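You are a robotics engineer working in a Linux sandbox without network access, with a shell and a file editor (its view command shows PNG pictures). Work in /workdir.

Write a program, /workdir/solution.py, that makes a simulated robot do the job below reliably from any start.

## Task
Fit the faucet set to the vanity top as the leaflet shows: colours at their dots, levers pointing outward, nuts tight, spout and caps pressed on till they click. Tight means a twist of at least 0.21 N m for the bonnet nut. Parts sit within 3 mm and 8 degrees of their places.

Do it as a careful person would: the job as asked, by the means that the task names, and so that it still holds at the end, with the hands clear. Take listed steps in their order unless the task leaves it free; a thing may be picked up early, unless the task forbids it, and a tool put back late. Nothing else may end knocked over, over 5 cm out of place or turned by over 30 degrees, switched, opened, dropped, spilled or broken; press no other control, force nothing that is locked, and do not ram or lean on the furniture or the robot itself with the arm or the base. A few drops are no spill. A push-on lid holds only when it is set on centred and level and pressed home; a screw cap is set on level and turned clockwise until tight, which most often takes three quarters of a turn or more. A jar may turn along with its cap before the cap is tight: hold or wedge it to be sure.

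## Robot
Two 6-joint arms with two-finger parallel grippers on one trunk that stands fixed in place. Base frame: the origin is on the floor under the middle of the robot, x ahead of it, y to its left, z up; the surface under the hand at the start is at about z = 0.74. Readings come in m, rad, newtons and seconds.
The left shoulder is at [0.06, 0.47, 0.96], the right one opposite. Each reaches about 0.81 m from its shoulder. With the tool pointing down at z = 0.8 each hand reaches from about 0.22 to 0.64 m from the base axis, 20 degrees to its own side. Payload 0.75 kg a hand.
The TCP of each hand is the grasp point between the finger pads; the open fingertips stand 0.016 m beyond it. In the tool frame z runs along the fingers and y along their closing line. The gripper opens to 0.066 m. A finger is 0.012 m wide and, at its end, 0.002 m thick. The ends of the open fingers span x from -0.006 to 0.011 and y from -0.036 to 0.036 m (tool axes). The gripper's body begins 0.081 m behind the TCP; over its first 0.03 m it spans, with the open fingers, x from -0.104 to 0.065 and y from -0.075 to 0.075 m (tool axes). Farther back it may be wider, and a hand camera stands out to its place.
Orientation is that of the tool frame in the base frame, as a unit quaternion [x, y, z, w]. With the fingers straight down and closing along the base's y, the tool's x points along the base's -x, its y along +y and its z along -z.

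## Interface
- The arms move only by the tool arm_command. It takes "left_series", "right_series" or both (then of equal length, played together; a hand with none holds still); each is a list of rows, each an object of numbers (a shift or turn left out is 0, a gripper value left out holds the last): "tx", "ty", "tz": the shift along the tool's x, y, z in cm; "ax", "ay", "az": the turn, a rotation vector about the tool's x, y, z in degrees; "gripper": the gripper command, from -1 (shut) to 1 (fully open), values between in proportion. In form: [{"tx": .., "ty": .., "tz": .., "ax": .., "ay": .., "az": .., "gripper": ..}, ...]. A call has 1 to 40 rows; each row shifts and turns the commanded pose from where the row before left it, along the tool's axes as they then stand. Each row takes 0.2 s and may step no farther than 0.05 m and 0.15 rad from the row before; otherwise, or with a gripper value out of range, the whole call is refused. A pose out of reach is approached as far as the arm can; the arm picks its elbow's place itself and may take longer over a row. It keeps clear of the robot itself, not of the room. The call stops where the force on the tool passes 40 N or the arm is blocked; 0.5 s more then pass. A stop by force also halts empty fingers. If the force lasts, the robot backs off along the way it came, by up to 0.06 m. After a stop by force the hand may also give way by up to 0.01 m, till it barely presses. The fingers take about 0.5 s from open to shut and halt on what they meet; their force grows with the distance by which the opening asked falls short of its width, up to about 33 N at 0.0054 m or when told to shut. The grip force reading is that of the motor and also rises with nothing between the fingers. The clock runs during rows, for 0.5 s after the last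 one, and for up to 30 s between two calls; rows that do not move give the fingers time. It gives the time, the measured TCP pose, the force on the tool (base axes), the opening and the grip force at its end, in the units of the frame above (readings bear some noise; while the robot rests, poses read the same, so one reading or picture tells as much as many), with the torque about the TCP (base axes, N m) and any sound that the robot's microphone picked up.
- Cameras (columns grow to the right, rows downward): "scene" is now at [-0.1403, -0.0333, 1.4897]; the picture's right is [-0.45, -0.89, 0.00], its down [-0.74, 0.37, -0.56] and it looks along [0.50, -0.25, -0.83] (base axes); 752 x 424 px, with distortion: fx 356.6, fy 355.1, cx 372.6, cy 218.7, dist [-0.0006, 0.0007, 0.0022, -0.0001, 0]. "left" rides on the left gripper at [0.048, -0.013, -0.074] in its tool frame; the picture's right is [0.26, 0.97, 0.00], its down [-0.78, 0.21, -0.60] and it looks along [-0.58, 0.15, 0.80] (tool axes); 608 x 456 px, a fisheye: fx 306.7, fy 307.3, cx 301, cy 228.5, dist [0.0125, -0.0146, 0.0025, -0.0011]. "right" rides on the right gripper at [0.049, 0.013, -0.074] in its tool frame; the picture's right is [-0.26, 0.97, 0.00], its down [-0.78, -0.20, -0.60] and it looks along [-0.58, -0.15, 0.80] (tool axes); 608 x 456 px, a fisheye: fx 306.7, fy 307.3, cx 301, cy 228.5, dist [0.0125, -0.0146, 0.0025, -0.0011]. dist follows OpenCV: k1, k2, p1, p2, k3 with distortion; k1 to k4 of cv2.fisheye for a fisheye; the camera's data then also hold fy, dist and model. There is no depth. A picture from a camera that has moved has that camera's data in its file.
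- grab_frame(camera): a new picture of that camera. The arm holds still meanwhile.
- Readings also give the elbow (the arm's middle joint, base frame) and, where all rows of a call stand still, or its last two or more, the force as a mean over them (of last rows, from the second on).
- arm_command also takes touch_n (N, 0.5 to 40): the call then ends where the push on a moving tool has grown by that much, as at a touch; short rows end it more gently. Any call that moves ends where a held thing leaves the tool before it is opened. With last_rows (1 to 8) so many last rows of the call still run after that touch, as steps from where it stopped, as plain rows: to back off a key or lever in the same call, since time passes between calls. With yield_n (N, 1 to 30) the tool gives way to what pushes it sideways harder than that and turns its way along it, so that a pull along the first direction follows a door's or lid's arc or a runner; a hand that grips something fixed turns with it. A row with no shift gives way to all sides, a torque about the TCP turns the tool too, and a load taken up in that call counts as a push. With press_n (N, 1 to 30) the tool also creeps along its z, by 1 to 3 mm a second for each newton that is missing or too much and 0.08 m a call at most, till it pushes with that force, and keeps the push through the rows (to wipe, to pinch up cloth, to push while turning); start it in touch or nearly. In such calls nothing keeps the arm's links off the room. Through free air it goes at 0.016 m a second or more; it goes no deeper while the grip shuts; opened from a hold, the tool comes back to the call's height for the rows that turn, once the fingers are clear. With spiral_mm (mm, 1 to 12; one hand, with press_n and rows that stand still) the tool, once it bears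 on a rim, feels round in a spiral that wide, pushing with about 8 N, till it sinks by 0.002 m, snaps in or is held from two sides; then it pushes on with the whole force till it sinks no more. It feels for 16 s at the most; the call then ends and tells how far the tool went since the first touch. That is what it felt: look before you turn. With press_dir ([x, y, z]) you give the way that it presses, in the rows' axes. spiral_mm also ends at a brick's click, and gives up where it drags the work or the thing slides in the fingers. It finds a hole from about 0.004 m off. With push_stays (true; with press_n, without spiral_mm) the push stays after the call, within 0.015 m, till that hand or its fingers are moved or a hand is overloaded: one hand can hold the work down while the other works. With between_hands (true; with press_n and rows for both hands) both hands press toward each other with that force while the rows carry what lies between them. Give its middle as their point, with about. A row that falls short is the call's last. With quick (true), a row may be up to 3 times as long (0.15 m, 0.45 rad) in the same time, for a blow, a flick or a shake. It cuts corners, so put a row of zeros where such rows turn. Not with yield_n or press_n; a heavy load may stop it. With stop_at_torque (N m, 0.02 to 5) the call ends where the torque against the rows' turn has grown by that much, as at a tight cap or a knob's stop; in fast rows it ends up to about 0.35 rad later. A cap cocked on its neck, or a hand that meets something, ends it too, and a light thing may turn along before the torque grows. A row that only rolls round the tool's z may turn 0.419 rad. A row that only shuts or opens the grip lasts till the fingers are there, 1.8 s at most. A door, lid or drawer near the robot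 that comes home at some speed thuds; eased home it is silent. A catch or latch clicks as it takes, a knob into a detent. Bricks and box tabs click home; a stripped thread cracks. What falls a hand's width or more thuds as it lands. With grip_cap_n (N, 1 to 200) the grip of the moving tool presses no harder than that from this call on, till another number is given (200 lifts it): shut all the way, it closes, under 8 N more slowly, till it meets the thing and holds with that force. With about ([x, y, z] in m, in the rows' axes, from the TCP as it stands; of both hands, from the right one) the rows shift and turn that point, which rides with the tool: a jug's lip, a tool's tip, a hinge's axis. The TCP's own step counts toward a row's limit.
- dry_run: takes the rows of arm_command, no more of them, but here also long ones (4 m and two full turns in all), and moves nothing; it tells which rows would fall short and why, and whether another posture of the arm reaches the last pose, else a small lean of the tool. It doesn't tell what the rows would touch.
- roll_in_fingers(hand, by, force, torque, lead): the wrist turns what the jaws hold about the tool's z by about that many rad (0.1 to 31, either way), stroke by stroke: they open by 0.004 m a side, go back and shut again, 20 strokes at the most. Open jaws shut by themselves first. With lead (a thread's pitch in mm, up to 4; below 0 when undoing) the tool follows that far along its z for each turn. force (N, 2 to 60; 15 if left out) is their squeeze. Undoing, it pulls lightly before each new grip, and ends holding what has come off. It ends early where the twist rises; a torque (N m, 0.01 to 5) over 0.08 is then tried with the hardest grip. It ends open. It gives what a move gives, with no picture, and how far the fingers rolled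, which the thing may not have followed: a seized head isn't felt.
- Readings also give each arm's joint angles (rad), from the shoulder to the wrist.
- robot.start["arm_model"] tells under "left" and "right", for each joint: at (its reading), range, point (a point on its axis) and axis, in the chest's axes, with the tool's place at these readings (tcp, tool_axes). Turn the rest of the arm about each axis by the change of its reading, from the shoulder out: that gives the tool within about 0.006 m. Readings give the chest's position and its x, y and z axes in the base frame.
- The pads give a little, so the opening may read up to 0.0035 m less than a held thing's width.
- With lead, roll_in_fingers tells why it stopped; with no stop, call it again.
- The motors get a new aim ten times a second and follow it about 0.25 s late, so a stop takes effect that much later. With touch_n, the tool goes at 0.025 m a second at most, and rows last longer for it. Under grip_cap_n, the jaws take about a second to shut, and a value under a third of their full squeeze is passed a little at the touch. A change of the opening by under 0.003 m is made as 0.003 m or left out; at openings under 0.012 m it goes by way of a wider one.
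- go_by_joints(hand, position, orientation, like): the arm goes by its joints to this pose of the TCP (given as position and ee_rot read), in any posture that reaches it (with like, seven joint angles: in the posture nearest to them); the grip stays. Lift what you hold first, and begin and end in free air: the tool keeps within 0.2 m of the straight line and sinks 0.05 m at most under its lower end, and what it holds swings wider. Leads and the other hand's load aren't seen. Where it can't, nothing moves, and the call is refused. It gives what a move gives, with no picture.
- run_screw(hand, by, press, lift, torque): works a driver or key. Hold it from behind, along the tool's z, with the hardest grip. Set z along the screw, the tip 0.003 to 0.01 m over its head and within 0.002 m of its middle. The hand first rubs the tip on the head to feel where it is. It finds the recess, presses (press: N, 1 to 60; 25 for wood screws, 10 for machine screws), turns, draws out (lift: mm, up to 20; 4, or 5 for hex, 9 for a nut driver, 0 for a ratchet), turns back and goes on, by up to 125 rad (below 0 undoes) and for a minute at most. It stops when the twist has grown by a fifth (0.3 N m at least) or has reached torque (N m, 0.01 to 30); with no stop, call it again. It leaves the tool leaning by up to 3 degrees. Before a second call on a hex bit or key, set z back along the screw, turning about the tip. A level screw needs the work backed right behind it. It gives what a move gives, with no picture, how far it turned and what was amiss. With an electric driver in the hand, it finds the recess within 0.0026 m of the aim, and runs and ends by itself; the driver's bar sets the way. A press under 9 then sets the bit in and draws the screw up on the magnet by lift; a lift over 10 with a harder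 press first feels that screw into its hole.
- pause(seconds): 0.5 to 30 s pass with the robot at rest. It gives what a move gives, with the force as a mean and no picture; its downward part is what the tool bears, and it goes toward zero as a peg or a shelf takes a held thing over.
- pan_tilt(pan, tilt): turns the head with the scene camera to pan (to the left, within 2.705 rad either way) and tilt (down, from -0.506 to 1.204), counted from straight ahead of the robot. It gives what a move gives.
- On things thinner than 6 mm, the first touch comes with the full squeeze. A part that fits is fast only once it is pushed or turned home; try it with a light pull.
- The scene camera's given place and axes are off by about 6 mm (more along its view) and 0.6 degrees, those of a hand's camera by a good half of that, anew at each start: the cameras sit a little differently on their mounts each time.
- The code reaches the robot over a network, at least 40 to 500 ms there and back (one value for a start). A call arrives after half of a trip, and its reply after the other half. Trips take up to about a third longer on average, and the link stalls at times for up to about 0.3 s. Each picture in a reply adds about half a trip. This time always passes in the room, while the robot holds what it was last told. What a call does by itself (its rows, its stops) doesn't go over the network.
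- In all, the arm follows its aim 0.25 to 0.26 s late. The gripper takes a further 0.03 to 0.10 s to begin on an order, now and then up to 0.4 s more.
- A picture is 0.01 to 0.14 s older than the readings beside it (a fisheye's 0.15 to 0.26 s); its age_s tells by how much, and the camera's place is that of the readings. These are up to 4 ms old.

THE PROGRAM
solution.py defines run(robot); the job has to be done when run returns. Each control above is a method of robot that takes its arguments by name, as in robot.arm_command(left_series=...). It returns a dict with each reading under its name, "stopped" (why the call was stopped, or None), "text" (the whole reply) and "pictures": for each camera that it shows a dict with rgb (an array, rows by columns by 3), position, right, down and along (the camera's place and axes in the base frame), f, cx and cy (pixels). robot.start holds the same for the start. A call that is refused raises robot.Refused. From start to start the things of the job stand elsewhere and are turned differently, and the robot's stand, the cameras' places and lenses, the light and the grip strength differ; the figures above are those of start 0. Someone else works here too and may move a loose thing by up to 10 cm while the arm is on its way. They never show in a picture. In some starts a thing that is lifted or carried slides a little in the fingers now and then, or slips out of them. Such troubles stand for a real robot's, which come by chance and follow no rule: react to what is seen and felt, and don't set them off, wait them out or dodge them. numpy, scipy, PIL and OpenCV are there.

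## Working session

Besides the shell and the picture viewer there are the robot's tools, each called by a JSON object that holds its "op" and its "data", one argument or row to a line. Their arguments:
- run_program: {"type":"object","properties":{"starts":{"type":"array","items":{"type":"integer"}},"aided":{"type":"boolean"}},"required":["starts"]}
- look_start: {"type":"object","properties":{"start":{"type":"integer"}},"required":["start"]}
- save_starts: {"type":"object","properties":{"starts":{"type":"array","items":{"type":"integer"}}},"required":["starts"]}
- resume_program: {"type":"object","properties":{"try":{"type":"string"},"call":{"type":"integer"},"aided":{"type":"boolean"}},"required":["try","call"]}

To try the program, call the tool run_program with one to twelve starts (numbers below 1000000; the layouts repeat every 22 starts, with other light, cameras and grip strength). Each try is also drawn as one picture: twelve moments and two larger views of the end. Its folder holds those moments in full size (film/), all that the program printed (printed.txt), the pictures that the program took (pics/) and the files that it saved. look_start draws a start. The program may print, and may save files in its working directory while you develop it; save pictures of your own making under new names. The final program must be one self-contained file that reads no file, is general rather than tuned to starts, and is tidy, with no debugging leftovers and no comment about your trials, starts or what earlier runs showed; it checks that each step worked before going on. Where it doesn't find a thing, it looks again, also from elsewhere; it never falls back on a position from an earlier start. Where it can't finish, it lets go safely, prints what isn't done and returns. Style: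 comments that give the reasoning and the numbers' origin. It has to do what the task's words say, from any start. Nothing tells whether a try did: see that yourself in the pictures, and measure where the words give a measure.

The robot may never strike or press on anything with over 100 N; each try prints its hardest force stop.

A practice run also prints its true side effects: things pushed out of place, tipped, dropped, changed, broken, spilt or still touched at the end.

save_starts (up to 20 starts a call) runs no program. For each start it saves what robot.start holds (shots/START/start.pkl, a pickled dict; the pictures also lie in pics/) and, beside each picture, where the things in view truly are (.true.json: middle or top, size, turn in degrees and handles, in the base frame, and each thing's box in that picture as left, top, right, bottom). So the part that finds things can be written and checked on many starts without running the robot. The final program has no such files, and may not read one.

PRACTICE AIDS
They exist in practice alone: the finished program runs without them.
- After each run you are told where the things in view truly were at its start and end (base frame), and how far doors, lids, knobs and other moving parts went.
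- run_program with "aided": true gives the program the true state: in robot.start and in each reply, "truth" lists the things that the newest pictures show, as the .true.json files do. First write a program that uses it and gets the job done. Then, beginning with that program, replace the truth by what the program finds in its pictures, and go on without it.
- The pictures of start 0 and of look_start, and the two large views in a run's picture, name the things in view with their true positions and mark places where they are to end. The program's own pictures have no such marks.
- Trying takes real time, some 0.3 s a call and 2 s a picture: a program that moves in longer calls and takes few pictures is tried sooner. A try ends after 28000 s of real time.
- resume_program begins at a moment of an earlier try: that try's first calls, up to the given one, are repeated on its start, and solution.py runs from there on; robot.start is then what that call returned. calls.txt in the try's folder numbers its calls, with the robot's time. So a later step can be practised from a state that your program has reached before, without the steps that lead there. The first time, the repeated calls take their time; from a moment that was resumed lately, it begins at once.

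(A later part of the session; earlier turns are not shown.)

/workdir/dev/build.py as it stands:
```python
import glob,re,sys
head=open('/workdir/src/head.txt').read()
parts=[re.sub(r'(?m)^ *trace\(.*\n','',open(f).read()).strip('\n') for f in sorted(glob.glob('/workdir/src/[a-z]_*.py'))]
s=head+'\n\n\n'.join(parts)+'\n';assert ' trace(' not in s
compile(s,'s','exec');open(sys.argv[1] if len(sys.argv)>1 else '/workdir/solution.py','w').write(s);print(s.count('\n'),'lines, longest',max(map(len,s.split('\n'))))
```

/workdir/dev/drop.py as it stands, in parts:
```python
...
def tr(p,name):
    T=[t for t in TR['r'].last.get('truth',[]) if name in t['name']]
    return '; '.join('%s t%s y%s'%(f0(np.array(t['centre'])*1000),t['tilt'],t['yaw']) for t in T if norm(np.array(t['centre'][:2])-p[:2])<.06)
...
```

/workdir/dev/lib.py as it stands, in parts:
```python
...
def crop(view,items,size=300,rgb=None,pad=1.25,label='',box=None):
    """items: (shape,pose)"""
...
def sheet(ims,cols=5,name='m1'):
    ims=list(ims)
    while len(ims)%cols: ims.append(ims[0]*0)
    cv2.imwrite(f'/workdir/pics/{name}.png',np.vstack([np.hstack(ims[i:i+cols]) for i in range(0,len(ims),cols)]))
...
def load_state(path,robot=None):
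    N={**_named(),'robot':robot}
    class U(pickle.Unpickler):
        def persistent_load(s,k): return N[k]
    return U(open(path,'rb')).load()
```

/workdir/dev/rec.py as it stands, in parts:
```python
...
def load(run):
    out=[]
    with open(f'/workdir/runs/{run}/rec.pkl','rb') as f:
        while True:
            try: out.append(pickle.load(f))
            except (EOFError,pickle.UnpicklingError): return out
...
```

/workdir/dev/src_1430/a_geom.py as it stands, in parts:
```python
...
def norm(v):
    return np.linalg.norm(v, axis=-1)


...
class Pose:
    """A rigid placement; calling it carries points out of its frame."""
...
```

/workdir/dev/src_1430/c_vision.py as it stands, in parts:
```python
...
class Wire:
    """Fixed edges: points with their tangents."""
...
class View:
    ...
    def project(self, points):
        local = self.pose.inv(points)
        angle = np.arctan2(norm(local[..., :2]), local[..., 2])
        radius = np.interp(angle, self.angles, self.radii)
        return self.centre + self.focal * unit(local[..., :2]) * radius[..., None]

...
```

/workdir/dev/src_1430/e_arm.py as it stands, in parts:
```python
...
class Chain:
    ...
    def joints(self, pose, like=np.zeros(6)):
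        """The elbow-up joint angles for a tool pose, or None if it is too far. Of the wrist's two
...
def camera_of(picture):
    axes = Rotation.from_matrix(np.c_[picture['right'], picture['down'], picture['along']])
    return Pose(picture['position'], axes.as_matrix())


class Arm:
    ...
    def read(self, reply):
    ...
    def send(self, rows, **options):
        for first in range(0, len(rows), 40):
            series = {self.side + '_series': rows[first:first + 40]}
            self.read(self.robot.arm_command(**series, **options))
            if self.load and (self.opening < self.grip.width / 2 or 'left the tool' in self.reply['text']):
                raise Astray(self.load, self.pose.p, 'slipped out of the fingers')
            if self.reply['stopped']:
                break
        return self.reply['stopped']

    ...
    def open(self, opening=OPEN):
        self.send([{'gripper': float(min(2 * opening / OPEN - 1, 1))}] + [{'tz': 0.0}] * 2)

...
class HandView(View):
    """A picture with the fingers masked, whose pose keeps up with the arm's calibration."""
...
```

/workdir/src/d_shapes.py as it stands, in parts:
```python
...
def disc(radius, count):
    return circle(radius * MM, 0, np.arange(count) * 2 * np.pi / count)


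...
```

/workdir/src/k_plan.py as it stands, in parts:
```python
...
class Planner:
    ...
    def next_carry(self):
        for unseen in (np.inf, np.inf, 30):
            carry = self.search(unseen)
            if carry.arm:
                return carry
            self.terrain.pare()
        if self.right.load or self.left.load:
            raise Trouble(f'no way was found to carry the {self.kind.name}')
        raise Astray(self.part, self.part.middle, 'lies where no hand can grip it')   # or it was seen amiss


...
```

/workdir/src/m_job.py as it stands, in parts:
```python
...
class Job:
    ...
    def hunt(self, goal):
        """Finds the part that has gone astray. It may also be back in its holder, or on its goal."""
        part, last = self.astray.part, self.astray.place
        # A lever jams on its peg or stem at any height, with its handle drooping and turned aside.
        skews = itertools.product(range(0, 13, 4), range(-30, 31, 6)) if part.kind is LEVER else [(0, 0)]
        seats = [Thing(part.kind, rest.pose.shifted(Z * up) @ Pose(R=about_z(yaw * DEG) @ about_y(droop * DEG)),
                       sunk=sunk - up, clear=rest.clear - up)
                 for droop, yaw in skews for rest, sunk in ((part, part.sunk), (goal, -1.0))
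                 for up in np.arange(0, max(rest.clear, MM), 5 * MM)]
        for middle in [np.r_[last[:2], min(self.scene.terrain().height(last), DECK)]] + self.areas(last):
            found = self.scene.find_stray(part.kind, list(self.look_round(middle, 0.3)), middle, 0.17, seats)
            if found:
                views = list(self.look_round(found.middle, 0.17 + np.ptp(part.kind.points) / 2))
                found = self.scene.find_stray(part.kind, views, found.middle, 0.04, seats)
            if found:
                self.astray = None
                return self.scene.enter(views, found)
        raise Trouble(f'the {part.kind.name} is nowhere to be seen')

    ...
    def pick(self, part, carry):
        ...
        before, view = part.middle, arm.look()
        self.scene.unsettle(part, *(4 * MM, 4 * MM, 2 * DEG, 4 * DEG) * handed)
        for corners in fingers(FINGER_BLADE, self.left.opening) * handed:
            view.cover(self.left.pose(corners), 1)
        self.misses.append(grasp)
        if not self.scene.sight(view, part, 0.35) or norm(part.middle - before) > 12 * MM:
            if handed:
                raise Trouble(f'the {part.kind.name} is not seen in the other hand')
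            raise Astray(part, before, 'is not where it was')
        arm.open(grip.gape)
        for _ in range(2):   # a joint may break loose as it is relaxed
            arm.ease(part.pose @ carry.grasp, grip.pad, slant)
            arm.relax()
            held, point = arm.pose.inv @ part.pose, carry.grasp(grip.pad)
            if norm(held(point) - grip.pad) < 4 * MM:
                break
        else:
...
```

{"op": "run_program", "data": {
  "starts": [155,156,157,158,159,160,161,162,163,164,165,168],
  "aided": true
}}

```text
start 155: the program ran to its end; ended at 4129 s after 762 calls; force stops 0; side effects: none; picture: runs/040_start155/film.png
truly, at the start (base frame, m): red-banded cartridge middle [0.632, 0.121, 0.782], turned -81.0 degrees; handle bell middle [0.512, 0.147, 0.763], turned -93.0 degrees; faucet lever middle [0.553, -0.499, 0.766], turned -90.0 degrees; blue-banded cartridge middle [0.613, 0.24, 0.782], turned -81.0 degrees; handle bell middle [0.412, -0.563, 0.763], turned -75.0 degrees; faucet lever middle [0.633, -0.499, 0.766], turned -90.0 degrees; base ring middle [0.404, 0.098, 0.744], turned -89.0 degrees; base ring middle [0.377, -0.462, 0.744], turned -89.0 degrees; base ring middle [0.402, 0.2, 0.744], turned -74.0 degrees; seal sleeve middle [0.3, 0.152, 0.749], turned -99.0 degrees; lift pin middle [0.623, 0.18, 0.79], turned -81.0 degrees; drain stopper middle [0.44, -0.685, 0.762], turned -57.0 degrees; bonnet nut middle [0.511, 0.053, 0.749], turned -118.0 degrees; red index cap middle [0.398, -0.629, 0.747], turned -93.0 degrees; blue index cap middle [0.498, 0.281, 0.747], turned -94.0 degrees; faucet spout middle [0.596, -0.599, 0.829], turned -90.0 degrees
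truly, at the end (base frame, m): red-banded cartridge middle [0.632, 0.121, 0.782], turned -81.0 degrees; handle bell middle [0.512, 0.147, 0.763], turned -93.0 degrees; faucet lever middle [0.401, -0.631, 0.746], turned 120.0 degrees; blue-banded cartridge middle [0.613, 0.24, 0.782], turned -81.0 degrees; handle bell middle [0.412, -0.562, 0.763], turned -75.0 degrees; faucet lever middle [0.633, -0.498, 0.765], turned -90.0 degrees; base ring middle [0.404, 0.098, 0.744], turned -89.0 degrees; base ring middle [0.36, -0.445, 0.744], turned -80.0 degrees; base ring middle [0.402, 0.2, 0.744], turned -74.0 degrees; seal sleeve middle [0.3, 0.152, 0.749], turned -99.0 degrees; lift pin middle [0.623, 0.18, 0.79], turned -81.0 degrees; drain stopper middle [0.444, -0.687, 0.762], turned -56.0 degrees; bonnet nut middle [0.511, 0.053, 0.749], turned -118.0 degrees; red index cap middle [0.346, -0.662, 0.747], turned 152.0 degrees; bonnet nut middle [0.488, -0.436, 0.749], turned -105.0 degrees; blue index cap middle [0.498, 0.281, 0.747], turned -94.0 degrees

start 156: the program ran to its end; ended at 1842 s after 353 calls; force stops 0; side effects: none; picture: runs/040_start156/film.png
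truly, at the start (base frame, m): red-banded cartridge middle [0.591, 0.159, 0.782], turned -96.0 degrees; handle bell middle [0.485, 0.221, 0.763], turned -115.0 degrees; faucet lever middle [0.537, -0.482, 0.766], turned -64.0 degrees; blue-banded cartridge middle [0.603, 0.278, 0.782], turned -96.0 degrees; handle bell middle [0.351, -0.522, 0.763], turned -95.0 degrees; faucet lever middle [0.609, -0.446, 0.766], turned -64.0 degrees; base ring middle [0.302, 0.107, 0.744], turned -103.0 degrees; base ring middle [0.398, -0.407, 0.744], turned -107.0 degrees; base ring middle [0.322, 0.25, 0.744], turned -88.0 degrees; seal sleeve middle [0.394, 0.144, 0.749], turned -53.0 degrees; lift pin middle [0.597, 0.219, 0.79], turned -96.0 degrees; drain stopper middle [0.334, -0.603, 0.762], turned -122.0 degrees; bonnet nut middle [0.42, 0.086, 0.749], turned -94.0 degrees; red index cap middle [0.355, -0.466, 0.747], turned -76.0 degrees; bonnet nut middle [0.42, -0.48, 0.749], turned -67.0 degrees; blue index cap middle [0.49, 0.286, 0.747], turned -96.0 degrees
truly, at the end (base frame, m): red-banded cartridge middle [0.591, 0.159, 0.782], turned -96.0 degrees; handle bell middle [0.485, 0.221, 0.763], turned -115.0 degrees; faucet lever middle [0.536, -0.482, 0.765], turned -64.0 degrees; blue-banded cartridge middle [0.603, 0.278, 0.782], turned -96.0 degrees; handle bell middle [0.351, -0.522, 0.763], turned -95.0 degrees; faucet lever middle [0.568, -0.479, 0.768], turned 131.0 degrees; base ring middle [0.302, 0.107, 0.744], turned -103.0 degrees; base ring middle [0.398, -0.407, 0.744], turned -107.0 degrees; base ring middle [0.322, 0.25, 0.744], turned -88.0 degrees; seal sleeve middle [0.394, 0.144, 0.749], turned -53.0 degrees; lift pin middle [0.597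, 0.219, 0.79], turned -96.0 degrees; drain stopper middle [0.334, -0.603, 0.762], turned -122.0 degrees; bonnet nut middle [0.42, 0.086, 0.749], turned -94.0 degrees; red index cap middle [0.355, -0.466, 0.747], turned -76.0 degrees; bonnet nut middle [0.42, -0.48, 0.749], turned -67.0 degrees; blue index cap middle [0.49, 0.286, 0.747], turned -96.0 degrees

start 157: the program ran to its end; ended at 2259 s after 379 calls; force stops 0; side effects: none; picture: runs/040_start157/film.png
truly, at the start (base frame, m): red-banded cartridge middle [0.567, 0.038, 0.782], turned -117.0 degrees; handle bell middle [0.484, 0.054, 0.763], turned -87.0 degrees; faucet lever middle [0.526, -0.668, 0.766], turned -78.0 degrees; blue-banded cartridge middle [0.621, 0.146, 0.782], turned -117.0 degrees; handle bell middle [0.393, -0.672, 0.763], turned -64.0 degrees; faucet lever middle [0.604, -0.651, 0.766], turned -78.0 degrees; base ring middle [0.39, -0.035, 0.744], turned -92.0 degrees; base ring middle [0.371, -0.583, 0.744], turned -76.0 degrees; base ring middle [0.394, 0.091, 0.744], turned -92.0 degrees; seal sleeve middle [0.317, -0.078, 0.749], turned -108.0 degrees; lift pin middle [0.594, 0.092, 0.79], turned -117.0 degrees; drain stopper middle [0.442, -0.755, 0.762], turned -100.0 degrees; bonnet nut middle [0.464, -0.031, 0.749], turned -106.0 degrees; red index cap middle [0.293, -0.67, 0.747], turned -70.0 degrees; bonnet nut middle [0.476, -0.554, 0.749], turned -106.0 degrees; blue index cap middle [0.453, 0.158, 0.747], turned -113.0 degrees
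truly, at the end (base frame, m): red-banded cartridge middle [0.567, 0.038, 0.782], turned -117.0 degrees; handle bell middle [0.484, 0.054, 0.763], turned -87.0 degrees; faucet lever middle [0.525, -0.668, 0.765], turned -77.0 degrees; blue-banded cartridge middle [0.621, 0.146, 0.782], turned -117.0 degrees; handle bell middle [0.393, -0.672, 0.763], turned -64.0 degrees; faucet lever middle [0.635, -0.593, 0.75], turned -45.0 degrees; base ring middle [0.39, -0.035, 0.744], turned -92.0 degrees; base ring middle [0.371, -0.583, 0.744], turned -76.0 degrees; base ring middle [0.394, 0.091, 0.744], turned -92.0 degrees; seal sleeve middle [0.317, -0.078, 0.749], turned -108.0 degrees; lift pin middle [0.594, 0.092, 0.79], turned -117.0 degrees; drain stopper middle [0.442, -0.755, 0.762], turned -100.0 degrees; bonnet nut middle [0.464, -0.031, 0.749], turned -106.0 degrees; red index cap middle [0.293, -0.67, 0.747], turned -70.0 degrees; bonnet nut middle [0.476, -0.554, 0.749], turned -106.0 degrees; blue index cap middle [0.453, 0.158, 0.747], turned -113.0 degrees

start 158: the program ran to its end; ended at 2828 s after 495 calls; force stops 0; side effects: none; picture: runs/040_start158/film.png
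truly, at the start (base frame, m): red-banded cartridge middle [0.618, 0.078, 0.782], turned -120.0 degrees; handle bell middle [0.523, 0.13, 0.763], turned -76.0 degrees; faucet lever middle [0.65, -0.556, 0.766], turned -86.0 degrees; blue-banded cartridge middle [0.677, 0.182, 0.782], turned -120.0 degrees; handle bell middle [0.531, -0.5, 0.763], turned -96.0 degrees; faucet lever middle [0.73, -0.551, 0.766], turned -86.0 degrees; base ring middle [0.441, -0.012, 0.744], turned -81.0 degrees; base ring middle [0.454, -0.503, 0.744], turned -94.0 degrees; base ring middle [0.429, 0.091, 0.744], turned -55.0 degrees; seal sleeve middle [0.339, 0.084, 0.749], turned -113.0 degrees; lift pin middle [0.648, 0.13, 0.79], turned -120.0 degrees; drain stopper middle [0.471, -0.634, 0.762], turned -106.0 degrees; bonnet nut middle [0.517, 0.005, 0.749], turned -90.0 degrees; red index cap middle [0.366, -0.527, 0.747], turned -84.0 degrees; bonnet nut middle [0.386, -0.48, 0.749], turned -76.0 degrees; blue index cap middle [0.445, 0.19, 0.747], turned -64.0 degrees
truly, at the end (base frame, m): red-banded cartridge middle [0.618, 0.078, 0.782], turned -120.0 degrees; handle bell middle [0.523, 0.13, 0.763], turned -76.0 degrees; faucet lever middle [0.735, -0.49, 0.758], turned 136.0 degrees; blue-banded cartridge middle [0.677, 0.182, 0.782], turned -120.0 degrees; handle bell middle [0.531, -0.5, 0.763], turned -96.0 degrees; faucet lever middle [0.729, -0.551, 0.765], turned -86.0 degrees; base ring middle [0.441, -0.012, 0.744], turned -81.0 degrees; base ring middle [0.454, -0.503, 0.744], turned -94.0 degrees; base ring middle [0.429, 0.091, 0.744], turned -55.0 degrees; seal sleeve middle [0.339, 0.084, 0.749], turned -113.0 degrees; lift pin middle [0.648, 0.13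, 0.79], turned -120.0 degrees; drain stopper middle [0.471, -0.634, 0.762], turned -106.0 degrees; bonnet nut middle [0.517, 0.005, 0.749], turned -90.0 degrees; red index cap middle [0.366, -0.527, 0.747], turned -84.0 degrees; bonnet nut middle [0.386, -0.48, 0.749], turned -76.0 degrees; blue index cap middle [0.445, 0.19, 0.747], turned -64.0 degrees

start 159: the program ran to its end; ended at 3111 s after 527 calls; force stops 0; side effects: none; picture: runs/040_start159/film.png
truly, at the start (base frame, m): red-banded cartridge middle [0.525, 0.124, 0.782], turned -81.0 degrees; handle bell middle [0.414, 0.229, 0.763], turned -95.0 degrees; faucet lever middle [0.524, -0.441, 0.766], turned -85.0 degrees; blue-banded cartridge middle [0.506, 0.243, 0.782], turned -81.0 degrees; handle bell middle [0.433, -0.549, 0.763], turned -111.0 degrees; base ring middle [0.333, 0.094, 0.744], turned -87.0 degrees; base ring middle [0.267, -0.453, 0.744], turned -95.0 degrees; base ring middle [0.272, 0.241, 0.744], turned -90.0 degrees; lift pin middle [0.515, 0.184, 0.79], turned -81.0 degrees; drain stopper middle [0.332, -0.623, 0.762], turned -112.0 degrees; bonnet nut middle [0.399, 0.138, 0.749], turned -59.0 degrees; red index cap middle [0.36, -0.536, 0.747], turned -65.0 degrees; bonnet nut middle [0.357, -0.394, 0.749], turned -118.0 degrees; blue index cap middle [0.313, 0.168, 0.747], turned -110.0 degrees; faucet spout middle [0.574, -0.537, 0.829], turned -85.0 degrees; peg board middle [0.567, -0.477, 0.766], turned -85.0 degrees
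truly, at the end (base frame, m): red-banded cartridge middle [0.525, 0.124, 0.782], turned -81.0 degrees; handle bell middle [0.414, 0.229, 0.763], turned -95.0 degrees; faucet lever middle [0.541, -0.463, 0.766], turned 129.0 degrees; blue-banded cartridge middle [0.506, 0.243, 0.782], turned -81.0 degrees; handle bell middle [0.43, -0.545, 0.763], turned -112.0 degrees; faucet lever middle [0.604, -0.433, 0.765], turned -85.0 degrees; base ring middle [0.333, 0.094, 0.744], turned -87.0 degrees; lift pin middle [0.515, 0.184, 0.79], turned -81.0 degrees; drain stopper middle [0.332, -0.623, 0.762], turned -112.0 degrees; bonnet nut middle [0.399, 0.138, 0.749], turned -59.0 degrees; red index cap middle [0.373, -0.677, 0.747], turned 61.0 degrees; blue index cap middle [0.313, 0.168, 0.747], turned -110.0 degrees; faucet spout middle [0.575, -0.537, 0.829], turned -85.0 degrees; peg board middle [0.568, -0.477, 0.766], turned -85.0 degrees; leaflet middle [0.686, -0.061, 0.873], turned -94.0 degrees

start 160: the program ran to its end; ended at 1147 s after 303 calls; force stops 0; side effects: none; picture: runs/040_start160/film.png
truly, at the start (base frame, m): red-banded cartridge middle [0.563, 0.031, 0.782], turned -67.0 degrees; handle bell middle [0.412, 0.129, 0.763], turned -85.0 degrees; faucet lever middle [0.479, -0.512, 0.766], turned -102.0 degrees; blue-banded cartridge middle [0.517, 0.141, 0.782], turned -67.0 degrees; handle bell middle [0.348, -0.618, 0.763], turned -107.0 degrees; faucet lever middle [0.557, -0.528, 0.766], turned -102.0 degrees; base ring middle [0.327, 0.053, 0.744], turned -107.0 degrees; base ring middle [0.296, -0.53, 0.744], turned -92.0 degrees; base ring middle [0.312, 0.144, 0.744], turned -90.0 degrees; seal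 sleeve middle [0.247, 0.024, 0.749], turned -93.0 degrees; lift pin middle [0.54, 0.086, 0.79], turned -67.0 degrees; drain stopper middle [0.333, -0.716, 0.762], turned -95.0 degrees; bonnet nut middle [0.423, -0.003, 0.749], turned -126.0 degrees; red index cap middle [0.241, -0.636, 0.747], turned -75.0 degrees; blue index cap middle [0.426, 0.056, 0.747], turned -62.0 degrees; faucet spout middle [0.499, -0.618, 0.829], turned -102.0 degrees
truly, at the end (base frame, m): red-banded cartridge middle [0.563, 0.031, 0.782], turned -67.0 degrees; handle bell middle [0.412, 0.129, 0.763], turned -85.0 degrees; faucet lever middle [0.486, -0.661, 0.746], turned 164.0 degrees; blue-banded cartridge middle [0.517, 0.141, 0.782], turned -67.0 degrees; handle bell middle [0.344, -0.613, 0.763], turned -104.0 degrees; faucet lever middle [0.556, -0.528, 0.765], turned -102.0 degrees; base ring middle [0.327, 0.053, 0.744], turned -107.0 degrees; base ring middle [0.296, -0.53, 0.744], turned -92.0 degrees; base ring middle [0.312, 0.144, 0.744], turned -90.0 degrees; seal sleeve middle [0.247, 0.024, 0.749], turned -93.0 degrees; lift pin middle [0.54, 0.086, 0.79], turned -67.0 degrees; drain stopper middle [0.334, -0.717, 0.762], turned -95.0 degrees; bonnet nut middle [0.423, -0.003, 0.749], turned -126.0 degrees; red index cap middle [0.241, -0.636, 0.747], turned -75.0 degrees; bonnet nut middle [0.361, -0.493, 0.749], turned -60.0 degrees; blue index cap middle [0.426, 0.056, 0.747], turned -62.0 degrees

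start 161: the program ran to its end; ended at 2291 s after 469 calls; force stops 0; side effects: none; picture: runs/040_start161/film.png
truly, at the start (base frame, m): red-banded cartridge middle [0.609, 0.134, 0.782], turned -88.0 degrees; handle bell middle [0.415, 0.198, 0.763], turned -107.0 degrees; faucet lever middle [0.498, -0.487, 0.766], turned -92.0 degrees; blue-banded cartridge middle [0.604, 0.254, 0.782], turned -88.0 degrees; handle bell middle [0.371, -0.517, 0.763], turned -102.0 degrees; faucet lever middle [0.577, -0.49, 0.766], turned -92.0 degrees; base ring middle [0.313, 0.112, 0.744], turned -79.0 degrees; base ring middle [0.256, -0.413, 0.744], turned -109.0 degrees; base ring middle [0.321, 0.266, 0.744], turned -108.0 degrees; seal sleeve middle [0.24, 0.153, 0.749], turned -74.0 degrees; lift pin middle [0.607, 0.194, 0.79], turned -88.0 degrees; drain stopper middle [0.417, -0.6, 0.762], turned -65.0 degrees; bonnet nut middle [0.491, 0.168, 0.749], turned -78.0 degrees; red index cap middle [0.328, -0.448, 0.747], turned -58.0 degrees; bonnet nut middle [0.409, -0.403, 0.749], turned -101.0 degrees; blue index cap middle [0.407, 0.271, 0.747], turned -79.0 degrees
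truly, at the end (base frame, m): red-banded cartridge middle [0.609, 0.134, 0.782], turned -88.0 degrees; handle bell middle [0.415, 0.198, 0.763], turned -107.0 degrees; faucet lever middle [0.413, -0.48, 0.75], turned 106.0 degrees; blue-banded cartridge middle [0.604, 0.254, 0.782], turned -88.0 degrees; handle bell middle [0.363, -0.508, 0.763], turned -98.0 degrees; faucet lever middle [0.579, -0.49, 0.765], turned -93.0 degrees; base ring middle [0.313, 0.112, 0.744], turned -79.0 degrees; base ring middle [0.256, -0.413, 0.744], turned -109.0 degrees; base ring middle [0.321, 0.266, 0.744], turned -108.0 degrees; seal sleeve middle [0.24, 0.153, 0.749], turned -74.0 degrees; lift pin middle [0.607, 0.194, 0.79], turned -88.0 degrees; drain stopper middle [0.419, -0.602, 0.762], turned -67.0 degrees; bonnet nut middle [0.491, 0.168, 0.749], turned -78.0 degrees; red index cap middle [0.328, -0.448, 0.747], turned -58.0 degrees; bonnet nut middle [0.409, -0.403, 0.749], turned -101.0 degrees; blue index cap middle [0.407, 0.271, 0.747], turned -79.0 degrees

start 162: the program ran to its end; ended at 4058 s after 724 calls; force stops 0; side effects: none; picture: runs/040_start162/film.png
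truly, at the start (base frame, m): red-banded cartridge middle [0.55, -0.039, 0.782], turned -95.0 degrees; handle bell middle [0.428, 0.101, 0.763], turned -97.0 degrees; faucet lever middle [0.446, -0.621, 0.766], turned -67.0 degrees; blue-banded cartridge middle [0.562, 0.081, 0.782], turned -95.0 degrees; handle bell middle [0.298, -0.667, 0.763], turned -95.0 degrees; faucet lever middle [0.52, -0.591, 0.766], turned -67.0 degrees; base ring middle [0.308, -0.053, 0.744], turned -64.0 degrees; base ring middle [0.265, 0.113, 0.744], turned -115.0 degrees; seal sleeve middle [0.25, 0.034, 0.749], turned -67.0 degrees; lift pin middle [0.556, 0.021, 0.79], turned -95.0 degrees; drain stopper middle [0.354, -0.738, 0.762], turned -67.0 degrees; bonnet nut middle [0.368, 0.032, 0.749], turned -115.0 degrees; red index cap middle [0.212, -0.631, 0.747], turned -104.0 degrees; bonnet nut middle [0.339, -0.564, 0.749], turned -111.0 degrees; blue index cap middle [0.449, 0.043, 0.747], turned -58.0 degrees; faucet spout middle [0.523, -0.697, 0.829], turned -67.0 degrees
truly, at the end (base frame, m): red-banded cartridge middle [0.55, -0.039, 0.782], turned -95.0 degrees; handle bell middle [0.428, 0.101, 0.763], turned -97.0 degrees; faucet lever middle [0.44, -0.624, 0.765], turned -78.0 degrees; blue-banded cartridge middle [0.562, 0.081, 0.782], turned -95.0 degrees; handle bell middle [0.297, -0.664, 0.763], turned -97.0 degrees; faucet lever middle [0.547, -0.567, 0.763], turned 161.0 degrees; base ring middle [0.308, -0.053, 0.744], turned -64.0 degrees; base ring middle [0.229, -0.54, 0.744], turned -103.0 degrees; base ring middle [0.265, 0.113, 0.744], turned -115.0 degrees; seal sleeve middle [0.25, 0.034, 0.749], turned -67.0 degrees; lift pin middle [0.556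, 0.021, 0.79], turned -95.0 degrees; drain stopper middle [0.383, -0.749, 0.757], turned -104.0 degrees; bonnet nut middle [0.368, 0.032, 0.749], turned -115.0 degrees; red index cap middle [0.212, -0.631, 0.747], turned -104.0 degrees; bonnet nut middle [0.339, -0.564, 0.749], turned -111.0 degrees; blue index cap middle [0.449, 0.043, 0.747], turned -58.0 degrees

start 163: the program ran to its end; ended at 554 s after 137 calls; force stops 0; side effects: none; picture: runs/040_start163/film.png
truly, at the start (base frame, m): red-banded cartridge middle [0.546, 0.054, 0.782], turned -83.0 degrees; handle bell middle [0.445, 0.12, 0.763], turned -111.0 degrees; faucet lever middle [0.464, -0.568, 0.766], turned -101.0 degrees; blue-banded cartridge middle [0.531, 0.173, 0.782], turned -83.0 degrees; handle bell middle [0.363, -0.614, 0.763], turned -91.0 degrees; faucet lever middle [0.543, -0.584, 0.766], turned -101.0 degrees; base ring middle [0.278, 0.013, 0.744], turned -126.0 degrees; base ring middle [0.279, -0.569, 0.744], turned -91.0 degrees; base ring middle [0.298, 0.143, 0.744], turned -70.0 degrees; seal sleeve middle [0.363, 0.059, 0.749], turned -67.0 degrees; lift pin middle [0.539, 0.114, 0.79], turned -83.0 degrees; drain stopper middle [0.318, -0.689, 0.762], turned -84.0 degrees; bonnet nut middle [0.463, -0.004, 0.749], turned -79.0 degrees; blue index cap middle [0.38, 0.106, 0.747], turned -114.0 degrees; faucet spout middle [0.486, -0.674, 0.829], turned -101.0 degrees; drilled block middle [0.539, 0.114, 0.754], turned -83.0 degrees
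truly, at the end (base frame, m): red-banded cartridge middle [0.546, 0.054, 0.782], turned -83.0 degrees; handle bell middle [0.445, 0.12, 0.763], turned -111.0 degrees; faucet lever middle [0.302, -0.646, 0.748], turned 150.0 degrees; blue-banded cartridge middle [0.531, 0.173, 0.782], turned -83.0 degrees; handle bell middle [0.361, -0.618, 0.763], turned -92.0 degrees; faucet lever middle [0.541, -0.583, 0.765], turned -100.0 degrees; base ring middle [0.278, 0.013, 0.744], turned -126.0 degrees; base ring middle [0.279, -0.569, 0.744], turned -91.0 degrees; base ring middle [0.298, 0.143, 0.744], turned -70.0 degrees; seal sleeve middle [0.363, 0.059, 0.749], turned -67.0 degrees; lift pin middle [0.539, 0.114, 0.79], turned -83.0 degrees; drain stopper middle [0.315, -0.691, 0.762], turned -79.0 degrees; bonnet nut middle [0.463, -0.004, 0.749], turned -79.0 degrees; red index cap middle [0.374, -0.559, 0.747], turned -55.0 degrees; bonnet nut middle [0.274, -0.479, 0.749], turned -76.0 degrees; blue index cap middle [0.38, 0.106, 0.747], turned -114.0 degrees

start 164: the program ran to its end; ended at 2862 s after 448 calls; force stops 0; side effects: none; picture: runs/040_start164/film.png
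truly, at the start (base frame, m): red-banded cartridge middle [0.53, -0.006, 0.782], turned -118.0 degrees; handle bell middle [0.414, 0.122, 0.763], turned -62.0 degrees; faucet lever middle [0.483, -0.589, 0.766], turned -81.0 degrees; blue-banded cartridge middle [0.586, 0.1, 0.782], turned -118.0 degrees; handle bell middle [0.381, -0.597, 0.763], turned -77.0 degrees; faucet lever middle [0.562, -0.576, 0.766], turned -81.0 degrees; base ring middle [0.296, -0.003, 0.744], turned -97.0 degrees; base ring middle [0.28, -0.511, 0.744], turned -96.0 degrees; base ring middle [0.306, 0.142, 0.744], turned -94.0 degrees; seal sleeve middle [0.276, 0.082, 0.749], turned -100.0 degrees; lift pin middle [0.558, 0.047, 0.79], turned -118.0 degrees; drain stopper middle [0.363, -0.689, 0.762], turned -82.0 degrees; bonnet nut middle [0.407, 0.039, 0.749], turned -101.0 degrees; red index cap middle [0.322, -0.591, 0.747], turned -93.0 degrees; blue index cap middle [0.46, 0.187, 0.747], turned -109.0 degrees; faucet spout middle [0.54, -0.681, 0.829], turned -81.0 degrees
truly, at the end (base frame, m): red-banded cartridge middle [0.53, -0.006, 0.782], turned -118.0 degrees; handle bell middle [0.414, 0.122, 0.763], turned -62.0 degrees; faucet lever middle [0.296, -0.529, 0.746], turned -91.0 degrees; blue-banded cartridge middle [0.586, 0.1, 0.782], turned -118.0 degrees; handle bell middle [0.381, -0.597, 0.763], turned -77.0 degrees; faucet lever middle [0.562, -0.576, 0.766], turned -81.0 degrees; base ring middle [0.296, -0.003, 0.744], turned -97.0 degrees; base ring middle [0.258, -0.514, 0.744], turned -91.0 degrees; base ring middle [0.306, 0.142, 0.744], turned -94.0 degrees; seal sleeve middle [0.276, 0.082, 0.749], turned -100.0 degrees; lift pin middle [0.558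, 0.047, 0.79], turned -118.0 degrees; drain stopper middle [0.363, -0.689, 0.762], turned -82.0 degrees; bonnet nut middle [0.407, 0.039, 0.749], turned -101.0 degrees; red index cap middle [0.454, -0.727, 0.747], turned 66.0 degrees; bonnet nut middle [0.39, -0.476, 0.749], turned -75.0 degrees; blue index cap middle [0.46, 0.187, 0.747], turned -109.0 degrees

start 165: the program ran to its end; ended at 2197 s after 600 calls; force stops 0; side effects: none; picture: runs/040_start165/film.png
truly, at the start (base frame, m): red-banded cartridge middle [0.512, -0.014, 0.782], turned -106.0 degrees; handle bell middle [0.406, 0.049, 0.763], turned -90.0 degrees; faucet lever middle [0.447, -0.575, 0.766], turned -84.0 degrees; blue-banded cartridge middle [0.546, 0.101, 0.782], turned -106.0 degrees; handle bell middle [0.307, -0.657, 0.763], turned -97.0 degrees; faucet lever middle [0.526, -0.567, 0.766], turned -84.0 degrees; base ring middle [0.287, -0.063, 0.744], turned -71.0 degrees; base ring middle [0.245, 0.11, 0.744], turned -69.0 degrees; seal sleeve middle [0.283, 0.026, 0.749], turned -99.0 degrees; lift pin middle [0.529, 0.044, 0.79], turned -106.0 degrees; drain stopper middle [0.295, -0.745, 0.762], turned -70.0 degrees; bonnet nut middle [0.431, -0.041, 0.749], turned -96.0 degrees; red index cap middle [0.227, -0.642, 0.747], turned -63.0 degrees; blue index cap middle [0.313, 0.177, 0.747], turned -70.0 degrees; faucet spout middle [0.499, -0.67, 0.829], turned -84.0 degrees; drilled block middle [0.529, 0.044, 0.754], turned -106.0 degrees
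truly, at the end (base frame, m): red-banded cartridge middle [0.512, -0.014, 0.782], turned -106.0 degrees; handle bell middle [0.406, 0.049, 0.763], turned -90.0 degrees; faucet lever middle [0.3, -0.718, 0.748], turned -99.0 degrees; blue-banded cartridge middle [0.546, 0.101, 0.782], turned -106.0 degrees; handle bell middle [0.294, -0.652, 0.763], turned -103.0 degrees; faucet lever middle [0.526, -0.567, 0.765], turned -83.0 degrees; base ring middle [0.287, -0.063, 0.744], turned -71.0 degrees; base ring middle [0.246, -0.542, 0.744], turned -98.0 degrees; base ring middle [0.245, 0.11, 0.744], turned -69.0 degrees; seal sleeve middle [0.283, 0.026, 0.749], turned -99.0 degrees; lift pin middle [0.529, 0.044, 0.79], turned -106.0 degrees; drain stopper middle [0.324, -0.956, 0.757], turned -70.0 degrees; bonnet nut middle [0.431, -0.041, 0.749], turned -96.0 degrees; red index cap middle [0.227, -0.642, 0.747], turned -63.0 degrees; bonnet nut middle [0.345, -0.56, 0.749], turned -121.0 degrees; blue index cap middle [0.313, 0.177, 0.747], turned -70.0 degrees

start 168: the program ran to its end; ended at 2419 s after 402 calls; force stops 0; side effects: none; picture: runs/040_start168/film.png
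truly, at the start (base frame, m): red-banded cartridge middle [0.62, 0.084, 0.782], turned -90.0 degrees; handle bell middle [0.508, 0.154, 0.763], turned -118.0 degrees; faucet lever middle [0.609, -0.522, 0.766], turned -97.0 degrees; blue-banded cartridge middle [0.621, 0.204, 0.782], turned -90.0 degrees; faucet lever middle [0.688, -0.532, 0.766], turned -97.0 degrees; base ring middle [0.435, 0.039, 0.744], turned -104.0 degrees; base ring middle [0.301, -0.515, 0.744], turned -100.0 degrees; base ring middle [0.396, 0.131, 0.744], turned -74.0 degrees; seal sleeve middle [0.326, 0.166, 0.749], turned -68.0 degrees; lift pin middle [0.62, 0.144, 0.79], turned -90.0 degrees; drain stopper middle [0.491, -0.63, 0.762], turned -73.0 degrees; bonnet nut middle [0.517, 0.06, 0.749], turned -80.0 degrees; red index cap middle [0.298, -0.606, 0.747], turned -76.0 degrees; bonnet nut middle [0.405, -0.526, 0.749], turned -56.0 degrees; blue index cap middle [0.397, 0.241, 0.747], turned -73.0 degrees; faucet spout middle [0.639, -0.626, 0.829], turned -97.0 degrees
truly, at the end (base frame, m): red-banded cartridge middle [0.62, 0.084, 0.782], turned -90.0 degrees; handle bell middle [0.508, 0.154, 0.763], turned -118.0 degrees; faucet lever middle [0.9, -0.617, 0.746], turned 27.0 degrees; blue-banded cartridge middle [0.621, 0.204, 0.782], turned -90.0 degrees; faucet lever middle [0.688, -0.532, 0.765], turned -97.0 degrees; base ring middle [0.435, 0.039, 0.744], turned -104.0 degrees; base ring middle [0.301, -0.515, 0.744], turned -100.0 degrees; base ring middle [0.396, 0.131, 0.744], turned -74.0 degrees; seal sleeve middle [0.326, 0.166, 0.749], turned -68.0 degrees; lift pin middle [0.62, 0.144, 0.79], turned -90.0 degrees; drain stopper middle [0.491, -0.63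, 0.762], turned -73.0 degrees; bonnet nut middle [0.517, 0.06, 0.749], turned -80.0 degrees; red index cap middle [0.298, -0.606, 0.747], turned -76.0 degrees; blue index cap middle [0.397, 0.241, 0.747], turned -73.0 degrees; faucet spout middle [0.639, -0.626, 0.829], turned -97.0 degrees; peg board middle [0.644, -0.567, 0.766], turned -97.0 degrees
```

```bash
cd /workdir; for d in runs/040*; do echo "== $d"; grep -a "FOUND\|OVER\|DROP\|FAIL\|PLAN.* to " $d/out.txt | tail -n +3 | sed -E 's/.* ([0-9]+) PLAN/\1 PLAN/; s/PLAN lever \([^)]*\) cost \(([^)]*)\) t([0-9]+) right (g[^ ]*) tilt ([^ ]*) q.* to \(.* (.*)\)/P\3:\4>\5/; s/ +FAIL the lever / F:/; s/ +FOUND \([^)]*\) (t[0-9]+) \| (\([^)]*\) (t[0-9]+))?.*/ see \1=\3/; s/ +OVER.*\) (t[0-9]+).*/ OVER\1/; s/^[0-9]+ +//; s/is nowhere to be seen/nowhere/; s/lies where no hand can grip it/nogrip/; s/is not where it was/moved/; s/slipped out of the fingers/slip/' | tr '\n' ' '; echo; grep -ao " t[0-9]* right" $d/out.txt | tail -1; done
```

```text
== runs/040_start155
DROP see t7=t7 Pg0.5:-8/0>879 F:slip see t7=t7 Pg0.5:-8/0>879 ease (-0.7 -0.3 -1.2)-0 117 OVERt2 DROP see t10=t7 F:nogrip see t10=t7 Pg0.5:0/0>879 ease (0.2 -0.2 -0.1)1 164 OVERt0 DROP see t85=t90 Pg4:0/-45>741 FAIL the right hand cannot reach Pg4:-162/90>753 Pg4:0/-45>741 F:slip see t5=t180 Pg0.5:0/0>879 ease (-0.7 1.3 -0.4)1 256 OVERt179 DROP see t7=t180 Pg0:0/0>879 ease (0.1 -0.3 -1.3)1 289 OVERt175 DROP see t2=t180 Pg0:0/0>879 ease (1.0 -0.2 0.1)1 324 OVERt177 DROP see t7=t7 Pg0:-8/0>879 ease (-0.5 0.1 0.5)1 357 OVERt1 DROP F:nowhere F:nowhere F:nowhere F:nowhere 
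 t1230 right
== runs/040_start156
DROP see t172=t180 Pg4:-135/0>758 Pg4:-135/0>803 Pg0:-8/0>879 ease (-0.4 0.4 -0.6)0 139 OVERt0 DROP F:nowhere see t90=t2 F:nogrip see t92=t2 F:nogrip see t89=t2 F:nogrip 
 t166 right
== runs/040_start157
DROP F:nowhere F:nowhere see t7=t7 Pg0.5:-8/0>879 F:slip F:nowhere 
 t1637 right
== runs/040_start158
DROP see t7=t7 Pg0:0/0>879 ease (0.4 -0.3 0.2)1 96 OVERt0 DROP see t7=t7 Pg0.5:0/0>879 ease (-0.3 -0.6 -3.3)0 (0.0 -0.1 -0.4)0 132 OVERt3 DROP F:nowhere F:nowhere F:nowhere F:nowhere 
 t346 right
== runs/040_start159
DROP see t3=t180 Pg0:0/0>879 ease (0.5 -0.4 0.5)1 88 OVERt171 DROP see t14=t15 Pg0.5:-48/0>879 ease (-0.1 -0.8 -0.7)0 123 OVERt5 DROP see t9=t7 Pg0:-8/0>879 ease (0.3 -0.0 0.4)1 157 OVERt4 DROP see t179=t180 Pg4:-180/0>758 F:moved see t2=t180 Pg0.5:0/0>879 ease (0.7 1.3 -0.7)1 204 OVERt174 DROP F:nowhere F:nowhere F:nowhere see t5=t180 Pg0:0/-20>879 F:moved 
 t2826 right
== runs/040_start160
DROP see t178=t180 Pg4:-180/0>758 Pg4:135/0>803 Pg0:-8/0>879 ease (-0.1 0.0 -0.3)1 138 OVERt2 DROP see t7=t7 Pg0.5:0/0>879 ease (-0.6 -0.9 0.6)0 170 OVERt0 DROP see t97=t90 Pg4:0/90>753 Pg4:-16/-45>826 Pg0:0/0>879 ease (-0.3 -0.5 0.3)1 253 OVERt2 DROP see t8=t7 F:nogrip see t12=t7 F:nogrip see t14=t7 F:nogrip see t13=t7 F:nogrip 
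 t492 right
== runs/040_start161
DROP see t9=t7 Pg0.5:0/0>879 ease (-0.5 0.2 -0.5)1 89 OVERt3 DROP see t179=t180 Pg4:-180/-15>758 Pg4:135/0>803 Pg0:-8/0>879 ease (-0.4 -0.4 -0.9)0 174 OVERt2 DROP see t4=t180 Pg0:0/0>879 ease (-0.7 -0.5 0.8)1 207 OVERt173 DROP see t4=t18 Pg0:24/0>879 FAIL the fingers did not get down beside the lever Pg0:0/0>879 ease (0.6 0.2 0.6)0 272 OVERt41 DROP F:nowhere see t85=t4 Pg4:-16/-75>753 FAIL the right hand cannot reach Pg4:32/90>753 F:was missed F:nogrip 
 t2268 right
== runs/040_start162
DROP see t8=t7 Pg0.5:0/0>879 ease (-0.5 -0.2 -2.2)-1 87 OVERt4 DROP see t178=t180 Pg4:-135/0>803 Pg0:-8/0>879 ease (-0.7 0.1 0.9)0 147 OVERt3 DROP see t5=t7 Pg0.5:0/0>879 ease (-0.7 0.4 0.6)0 178 OVERt4 DROP see t4=t180 Pg0:0/0>879 ease (0.5 0.4 0.6)0 210 OVERt176 DROP see t8=t7 Pg0.5:-8/0>879 ease (-0.3 -0.1 -0.5)0 243 OVERt3 DROP see t10=t7 Pg0:-8/0>879 ease (0.8 -0.1 0.4)0 275 OVERt4 DROP see t14=t180 F:nogrip see t11=t180 Pg0.5:16/0>879 ease (0.0 -0.7 0.9)0 319 OVERt177 DROP F:nowhere F:nowhere F:nowhere F:nowhere 
 t1036 right
== runs/040_start163
DROP see t8=t7 Pg0.5:8/0>879 ease (0.4 0.4 0.7)1 86 OVERt1 DROP see t180=t180 F:nogrip see t179=t180 F:nogrip see t177=t180 F:nogrip see t178=t180 F:nogrip 
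 t161 right
== runs/040_start164
DROP F:nowhere F:nowhere F:nowhere F:nowhere 
 t32 right
== runs/040_start165
DROP see t6=t7 Pg0.5:-16/0>879 ease (0.3 -0.6 -1.1)0 94 OVERt3 DROP see t178=t180 Pg4:-180/0>758 Pg4:-124/0>803 F:moved see t7=t180 Pg0.5:0/0>879 ease (0.6 0.1 -0.4)0 167 OVERt173 DROP see t6=t175 Pg0.5:16/0>879 ease (-0.8 0.5 -0.2)0 199 OVERt175 DROP see t95=t90 Pg4:-164/-90>753 Pg4:-16/45>741 Pg0:-8/0>879 ease (0.2 0.2 0.7)-0 286 OVERt2 DROP see t175=t180 Pg4:130/0>803 FAIL the fingers did not get down beside the lever Pg4:-164/-0>758 F:was missed Pg4:-164/0>758 F:was missed Pg4:135/0>803 Pg0:-8/0>879 ease (-0.9 0.2 0.0)0 387 OVERt0 DROP see t7=t7 Pg0.5:-8/0>879 ease (0.1 0.5 0.7)0 421 OVERt2 DROP see t7=t7 Pg0.5:-24/0>879 ease (-0.4 0.2 0.2)0 455 OVERt1 DROP see t6=t7 Pg0.5:8/0>879 ease (-0.4 0.1 0.2)0 487 OVERt1 DROP see t8=t7 Pg0.5:16/0>879 ease (0.4 -0.5 -0.6)-0 520 OVERt5 DROP see t1=t11 Pg0.5:0/0>879 ease (0.3 0.5 0.4)0 554 OVERt3 DROP see t11=t7 Pg0:0/20>879 FAIL the fingers did not get down beside the lever Pg0.5:-16/0>879 ease (0.2 -0.4 -1.2)0 598 OVERt2 DROP 
 t1940 right
== runs/040_start168
DROP F:nowhere F:nowhere see t15=t26 Pg0:16/20>879 ease (0.4 -1.6 -0.4)0 302 OVERt9 DROP see t11=t7 Pg0.5:-8/0>879 ease (0.1 -0.2 0.3)1 335 OVERt1 DROP see t8=t7 F:nogrip see t7=t7 F:nogrip see t7=t7 F:nogrip see t7=t7 F:nogrip 
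 t1788 right
```

```bash
cd /workdir; python3 dev/build.py; cat > dev/w1.py <<'E'
exec(open('/workdir/dev/lib.py').read());exec(open('/workdir/dev/tr.py').read())
def trace(*a): pass
D=[]
for d in sorted(glob.glob('runs/040*')):
    run=d.split('/')[-1];T=open(d+'/out.txt',errors='ignore').read();L=rec.load(run);last=None
    for n,t in re.findall(r'(\d+) +FOUND .*\| \(.*?\) t(\d+)',T):
        n,t=int(n),int(t)
        if t not in (7,180): continue
        job=load_state(f'{d}/done_{n}.pkl');part=job.scene.parts[-1]
        if last is not None and norm(last-part.middle)<.008: continue
        last=part.middle;V=[]
        for i in [i for i in range(n+1) if L[i][0]=='grab_frame'][-3:]:
            a=getattr(job,L[i][1]['camera']);pic=L[i][2]['pictures'][a.side];r=[l[2] for l in L[:i+1] if a.side+'_gripper_width' in l[2]][-1]
            V.append((pic,a.side,a.nominal.joints(camera_of(pic)@a.read_mount.inv,np.delete(r[a.side+'_joint angles'],2)*a.signs),r[a.side+'_gripper_width']))
        D.append((run,n,t,V))
pickle.dump(D,open('/tmp/lev.pkl','wb'));print(len(D),[d[2] for d in D])
E
timeout 400 python3 dev/w1.py; cat > dev/w2.py <<'E'
exec(open('/workdir/dev/lib.py').read());exec(open('/workdir/dev/tr.py').read())
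def trace(*a): pass
def cases():
    for run,n,t,V in pickle.load(open('/tmp/lev.pkl','rb')):
        job=load_state(f'runs/{run}/done_{n}.pkl');part=job.scene.parts.pop()
        yield run[-3:]+':%d'%n,t,job,part,[HandView(getattr(job,s),{**p,'rgb':cv2.imdecode(p['rgb'],1)},q,o) for p,s,q,o in V]
if __name__=='__main__':
    ims={7:[],180:[]}
    for name,t,job,part,views in cases():
        if len(ims[t])<12 and name[:3] not in [i[0] for i in ims[t]]:
            ims[t]+=[(name[:3],cv2.resize(v.rgb[:,:,::-1],None,fx=1,fy=1) if 0 else crop(v,[(Wire(disc(.1,4)),Pose(part.middle))],210,label='%s t%d'%(name,t),box=(*v.project(part.middle),70))) for v in views]
    sheet([i[1] for i in ims[7]+ims[180]],6)
E
timeout 170 python3 dev/w2.py
```

```text
2167 lines, longest 120
40 [7, 7, 180, 180, 7, 180, 7, 7, 7, 180, 7, 180, 180, 180, 180, 7, 7, 7, 180, 180, 7, 180, 7, 180, 7, 7, 180, 7, 180, 7, 180, 180, 180, 7, 7, 7, 7, 7, 7, 7]
```

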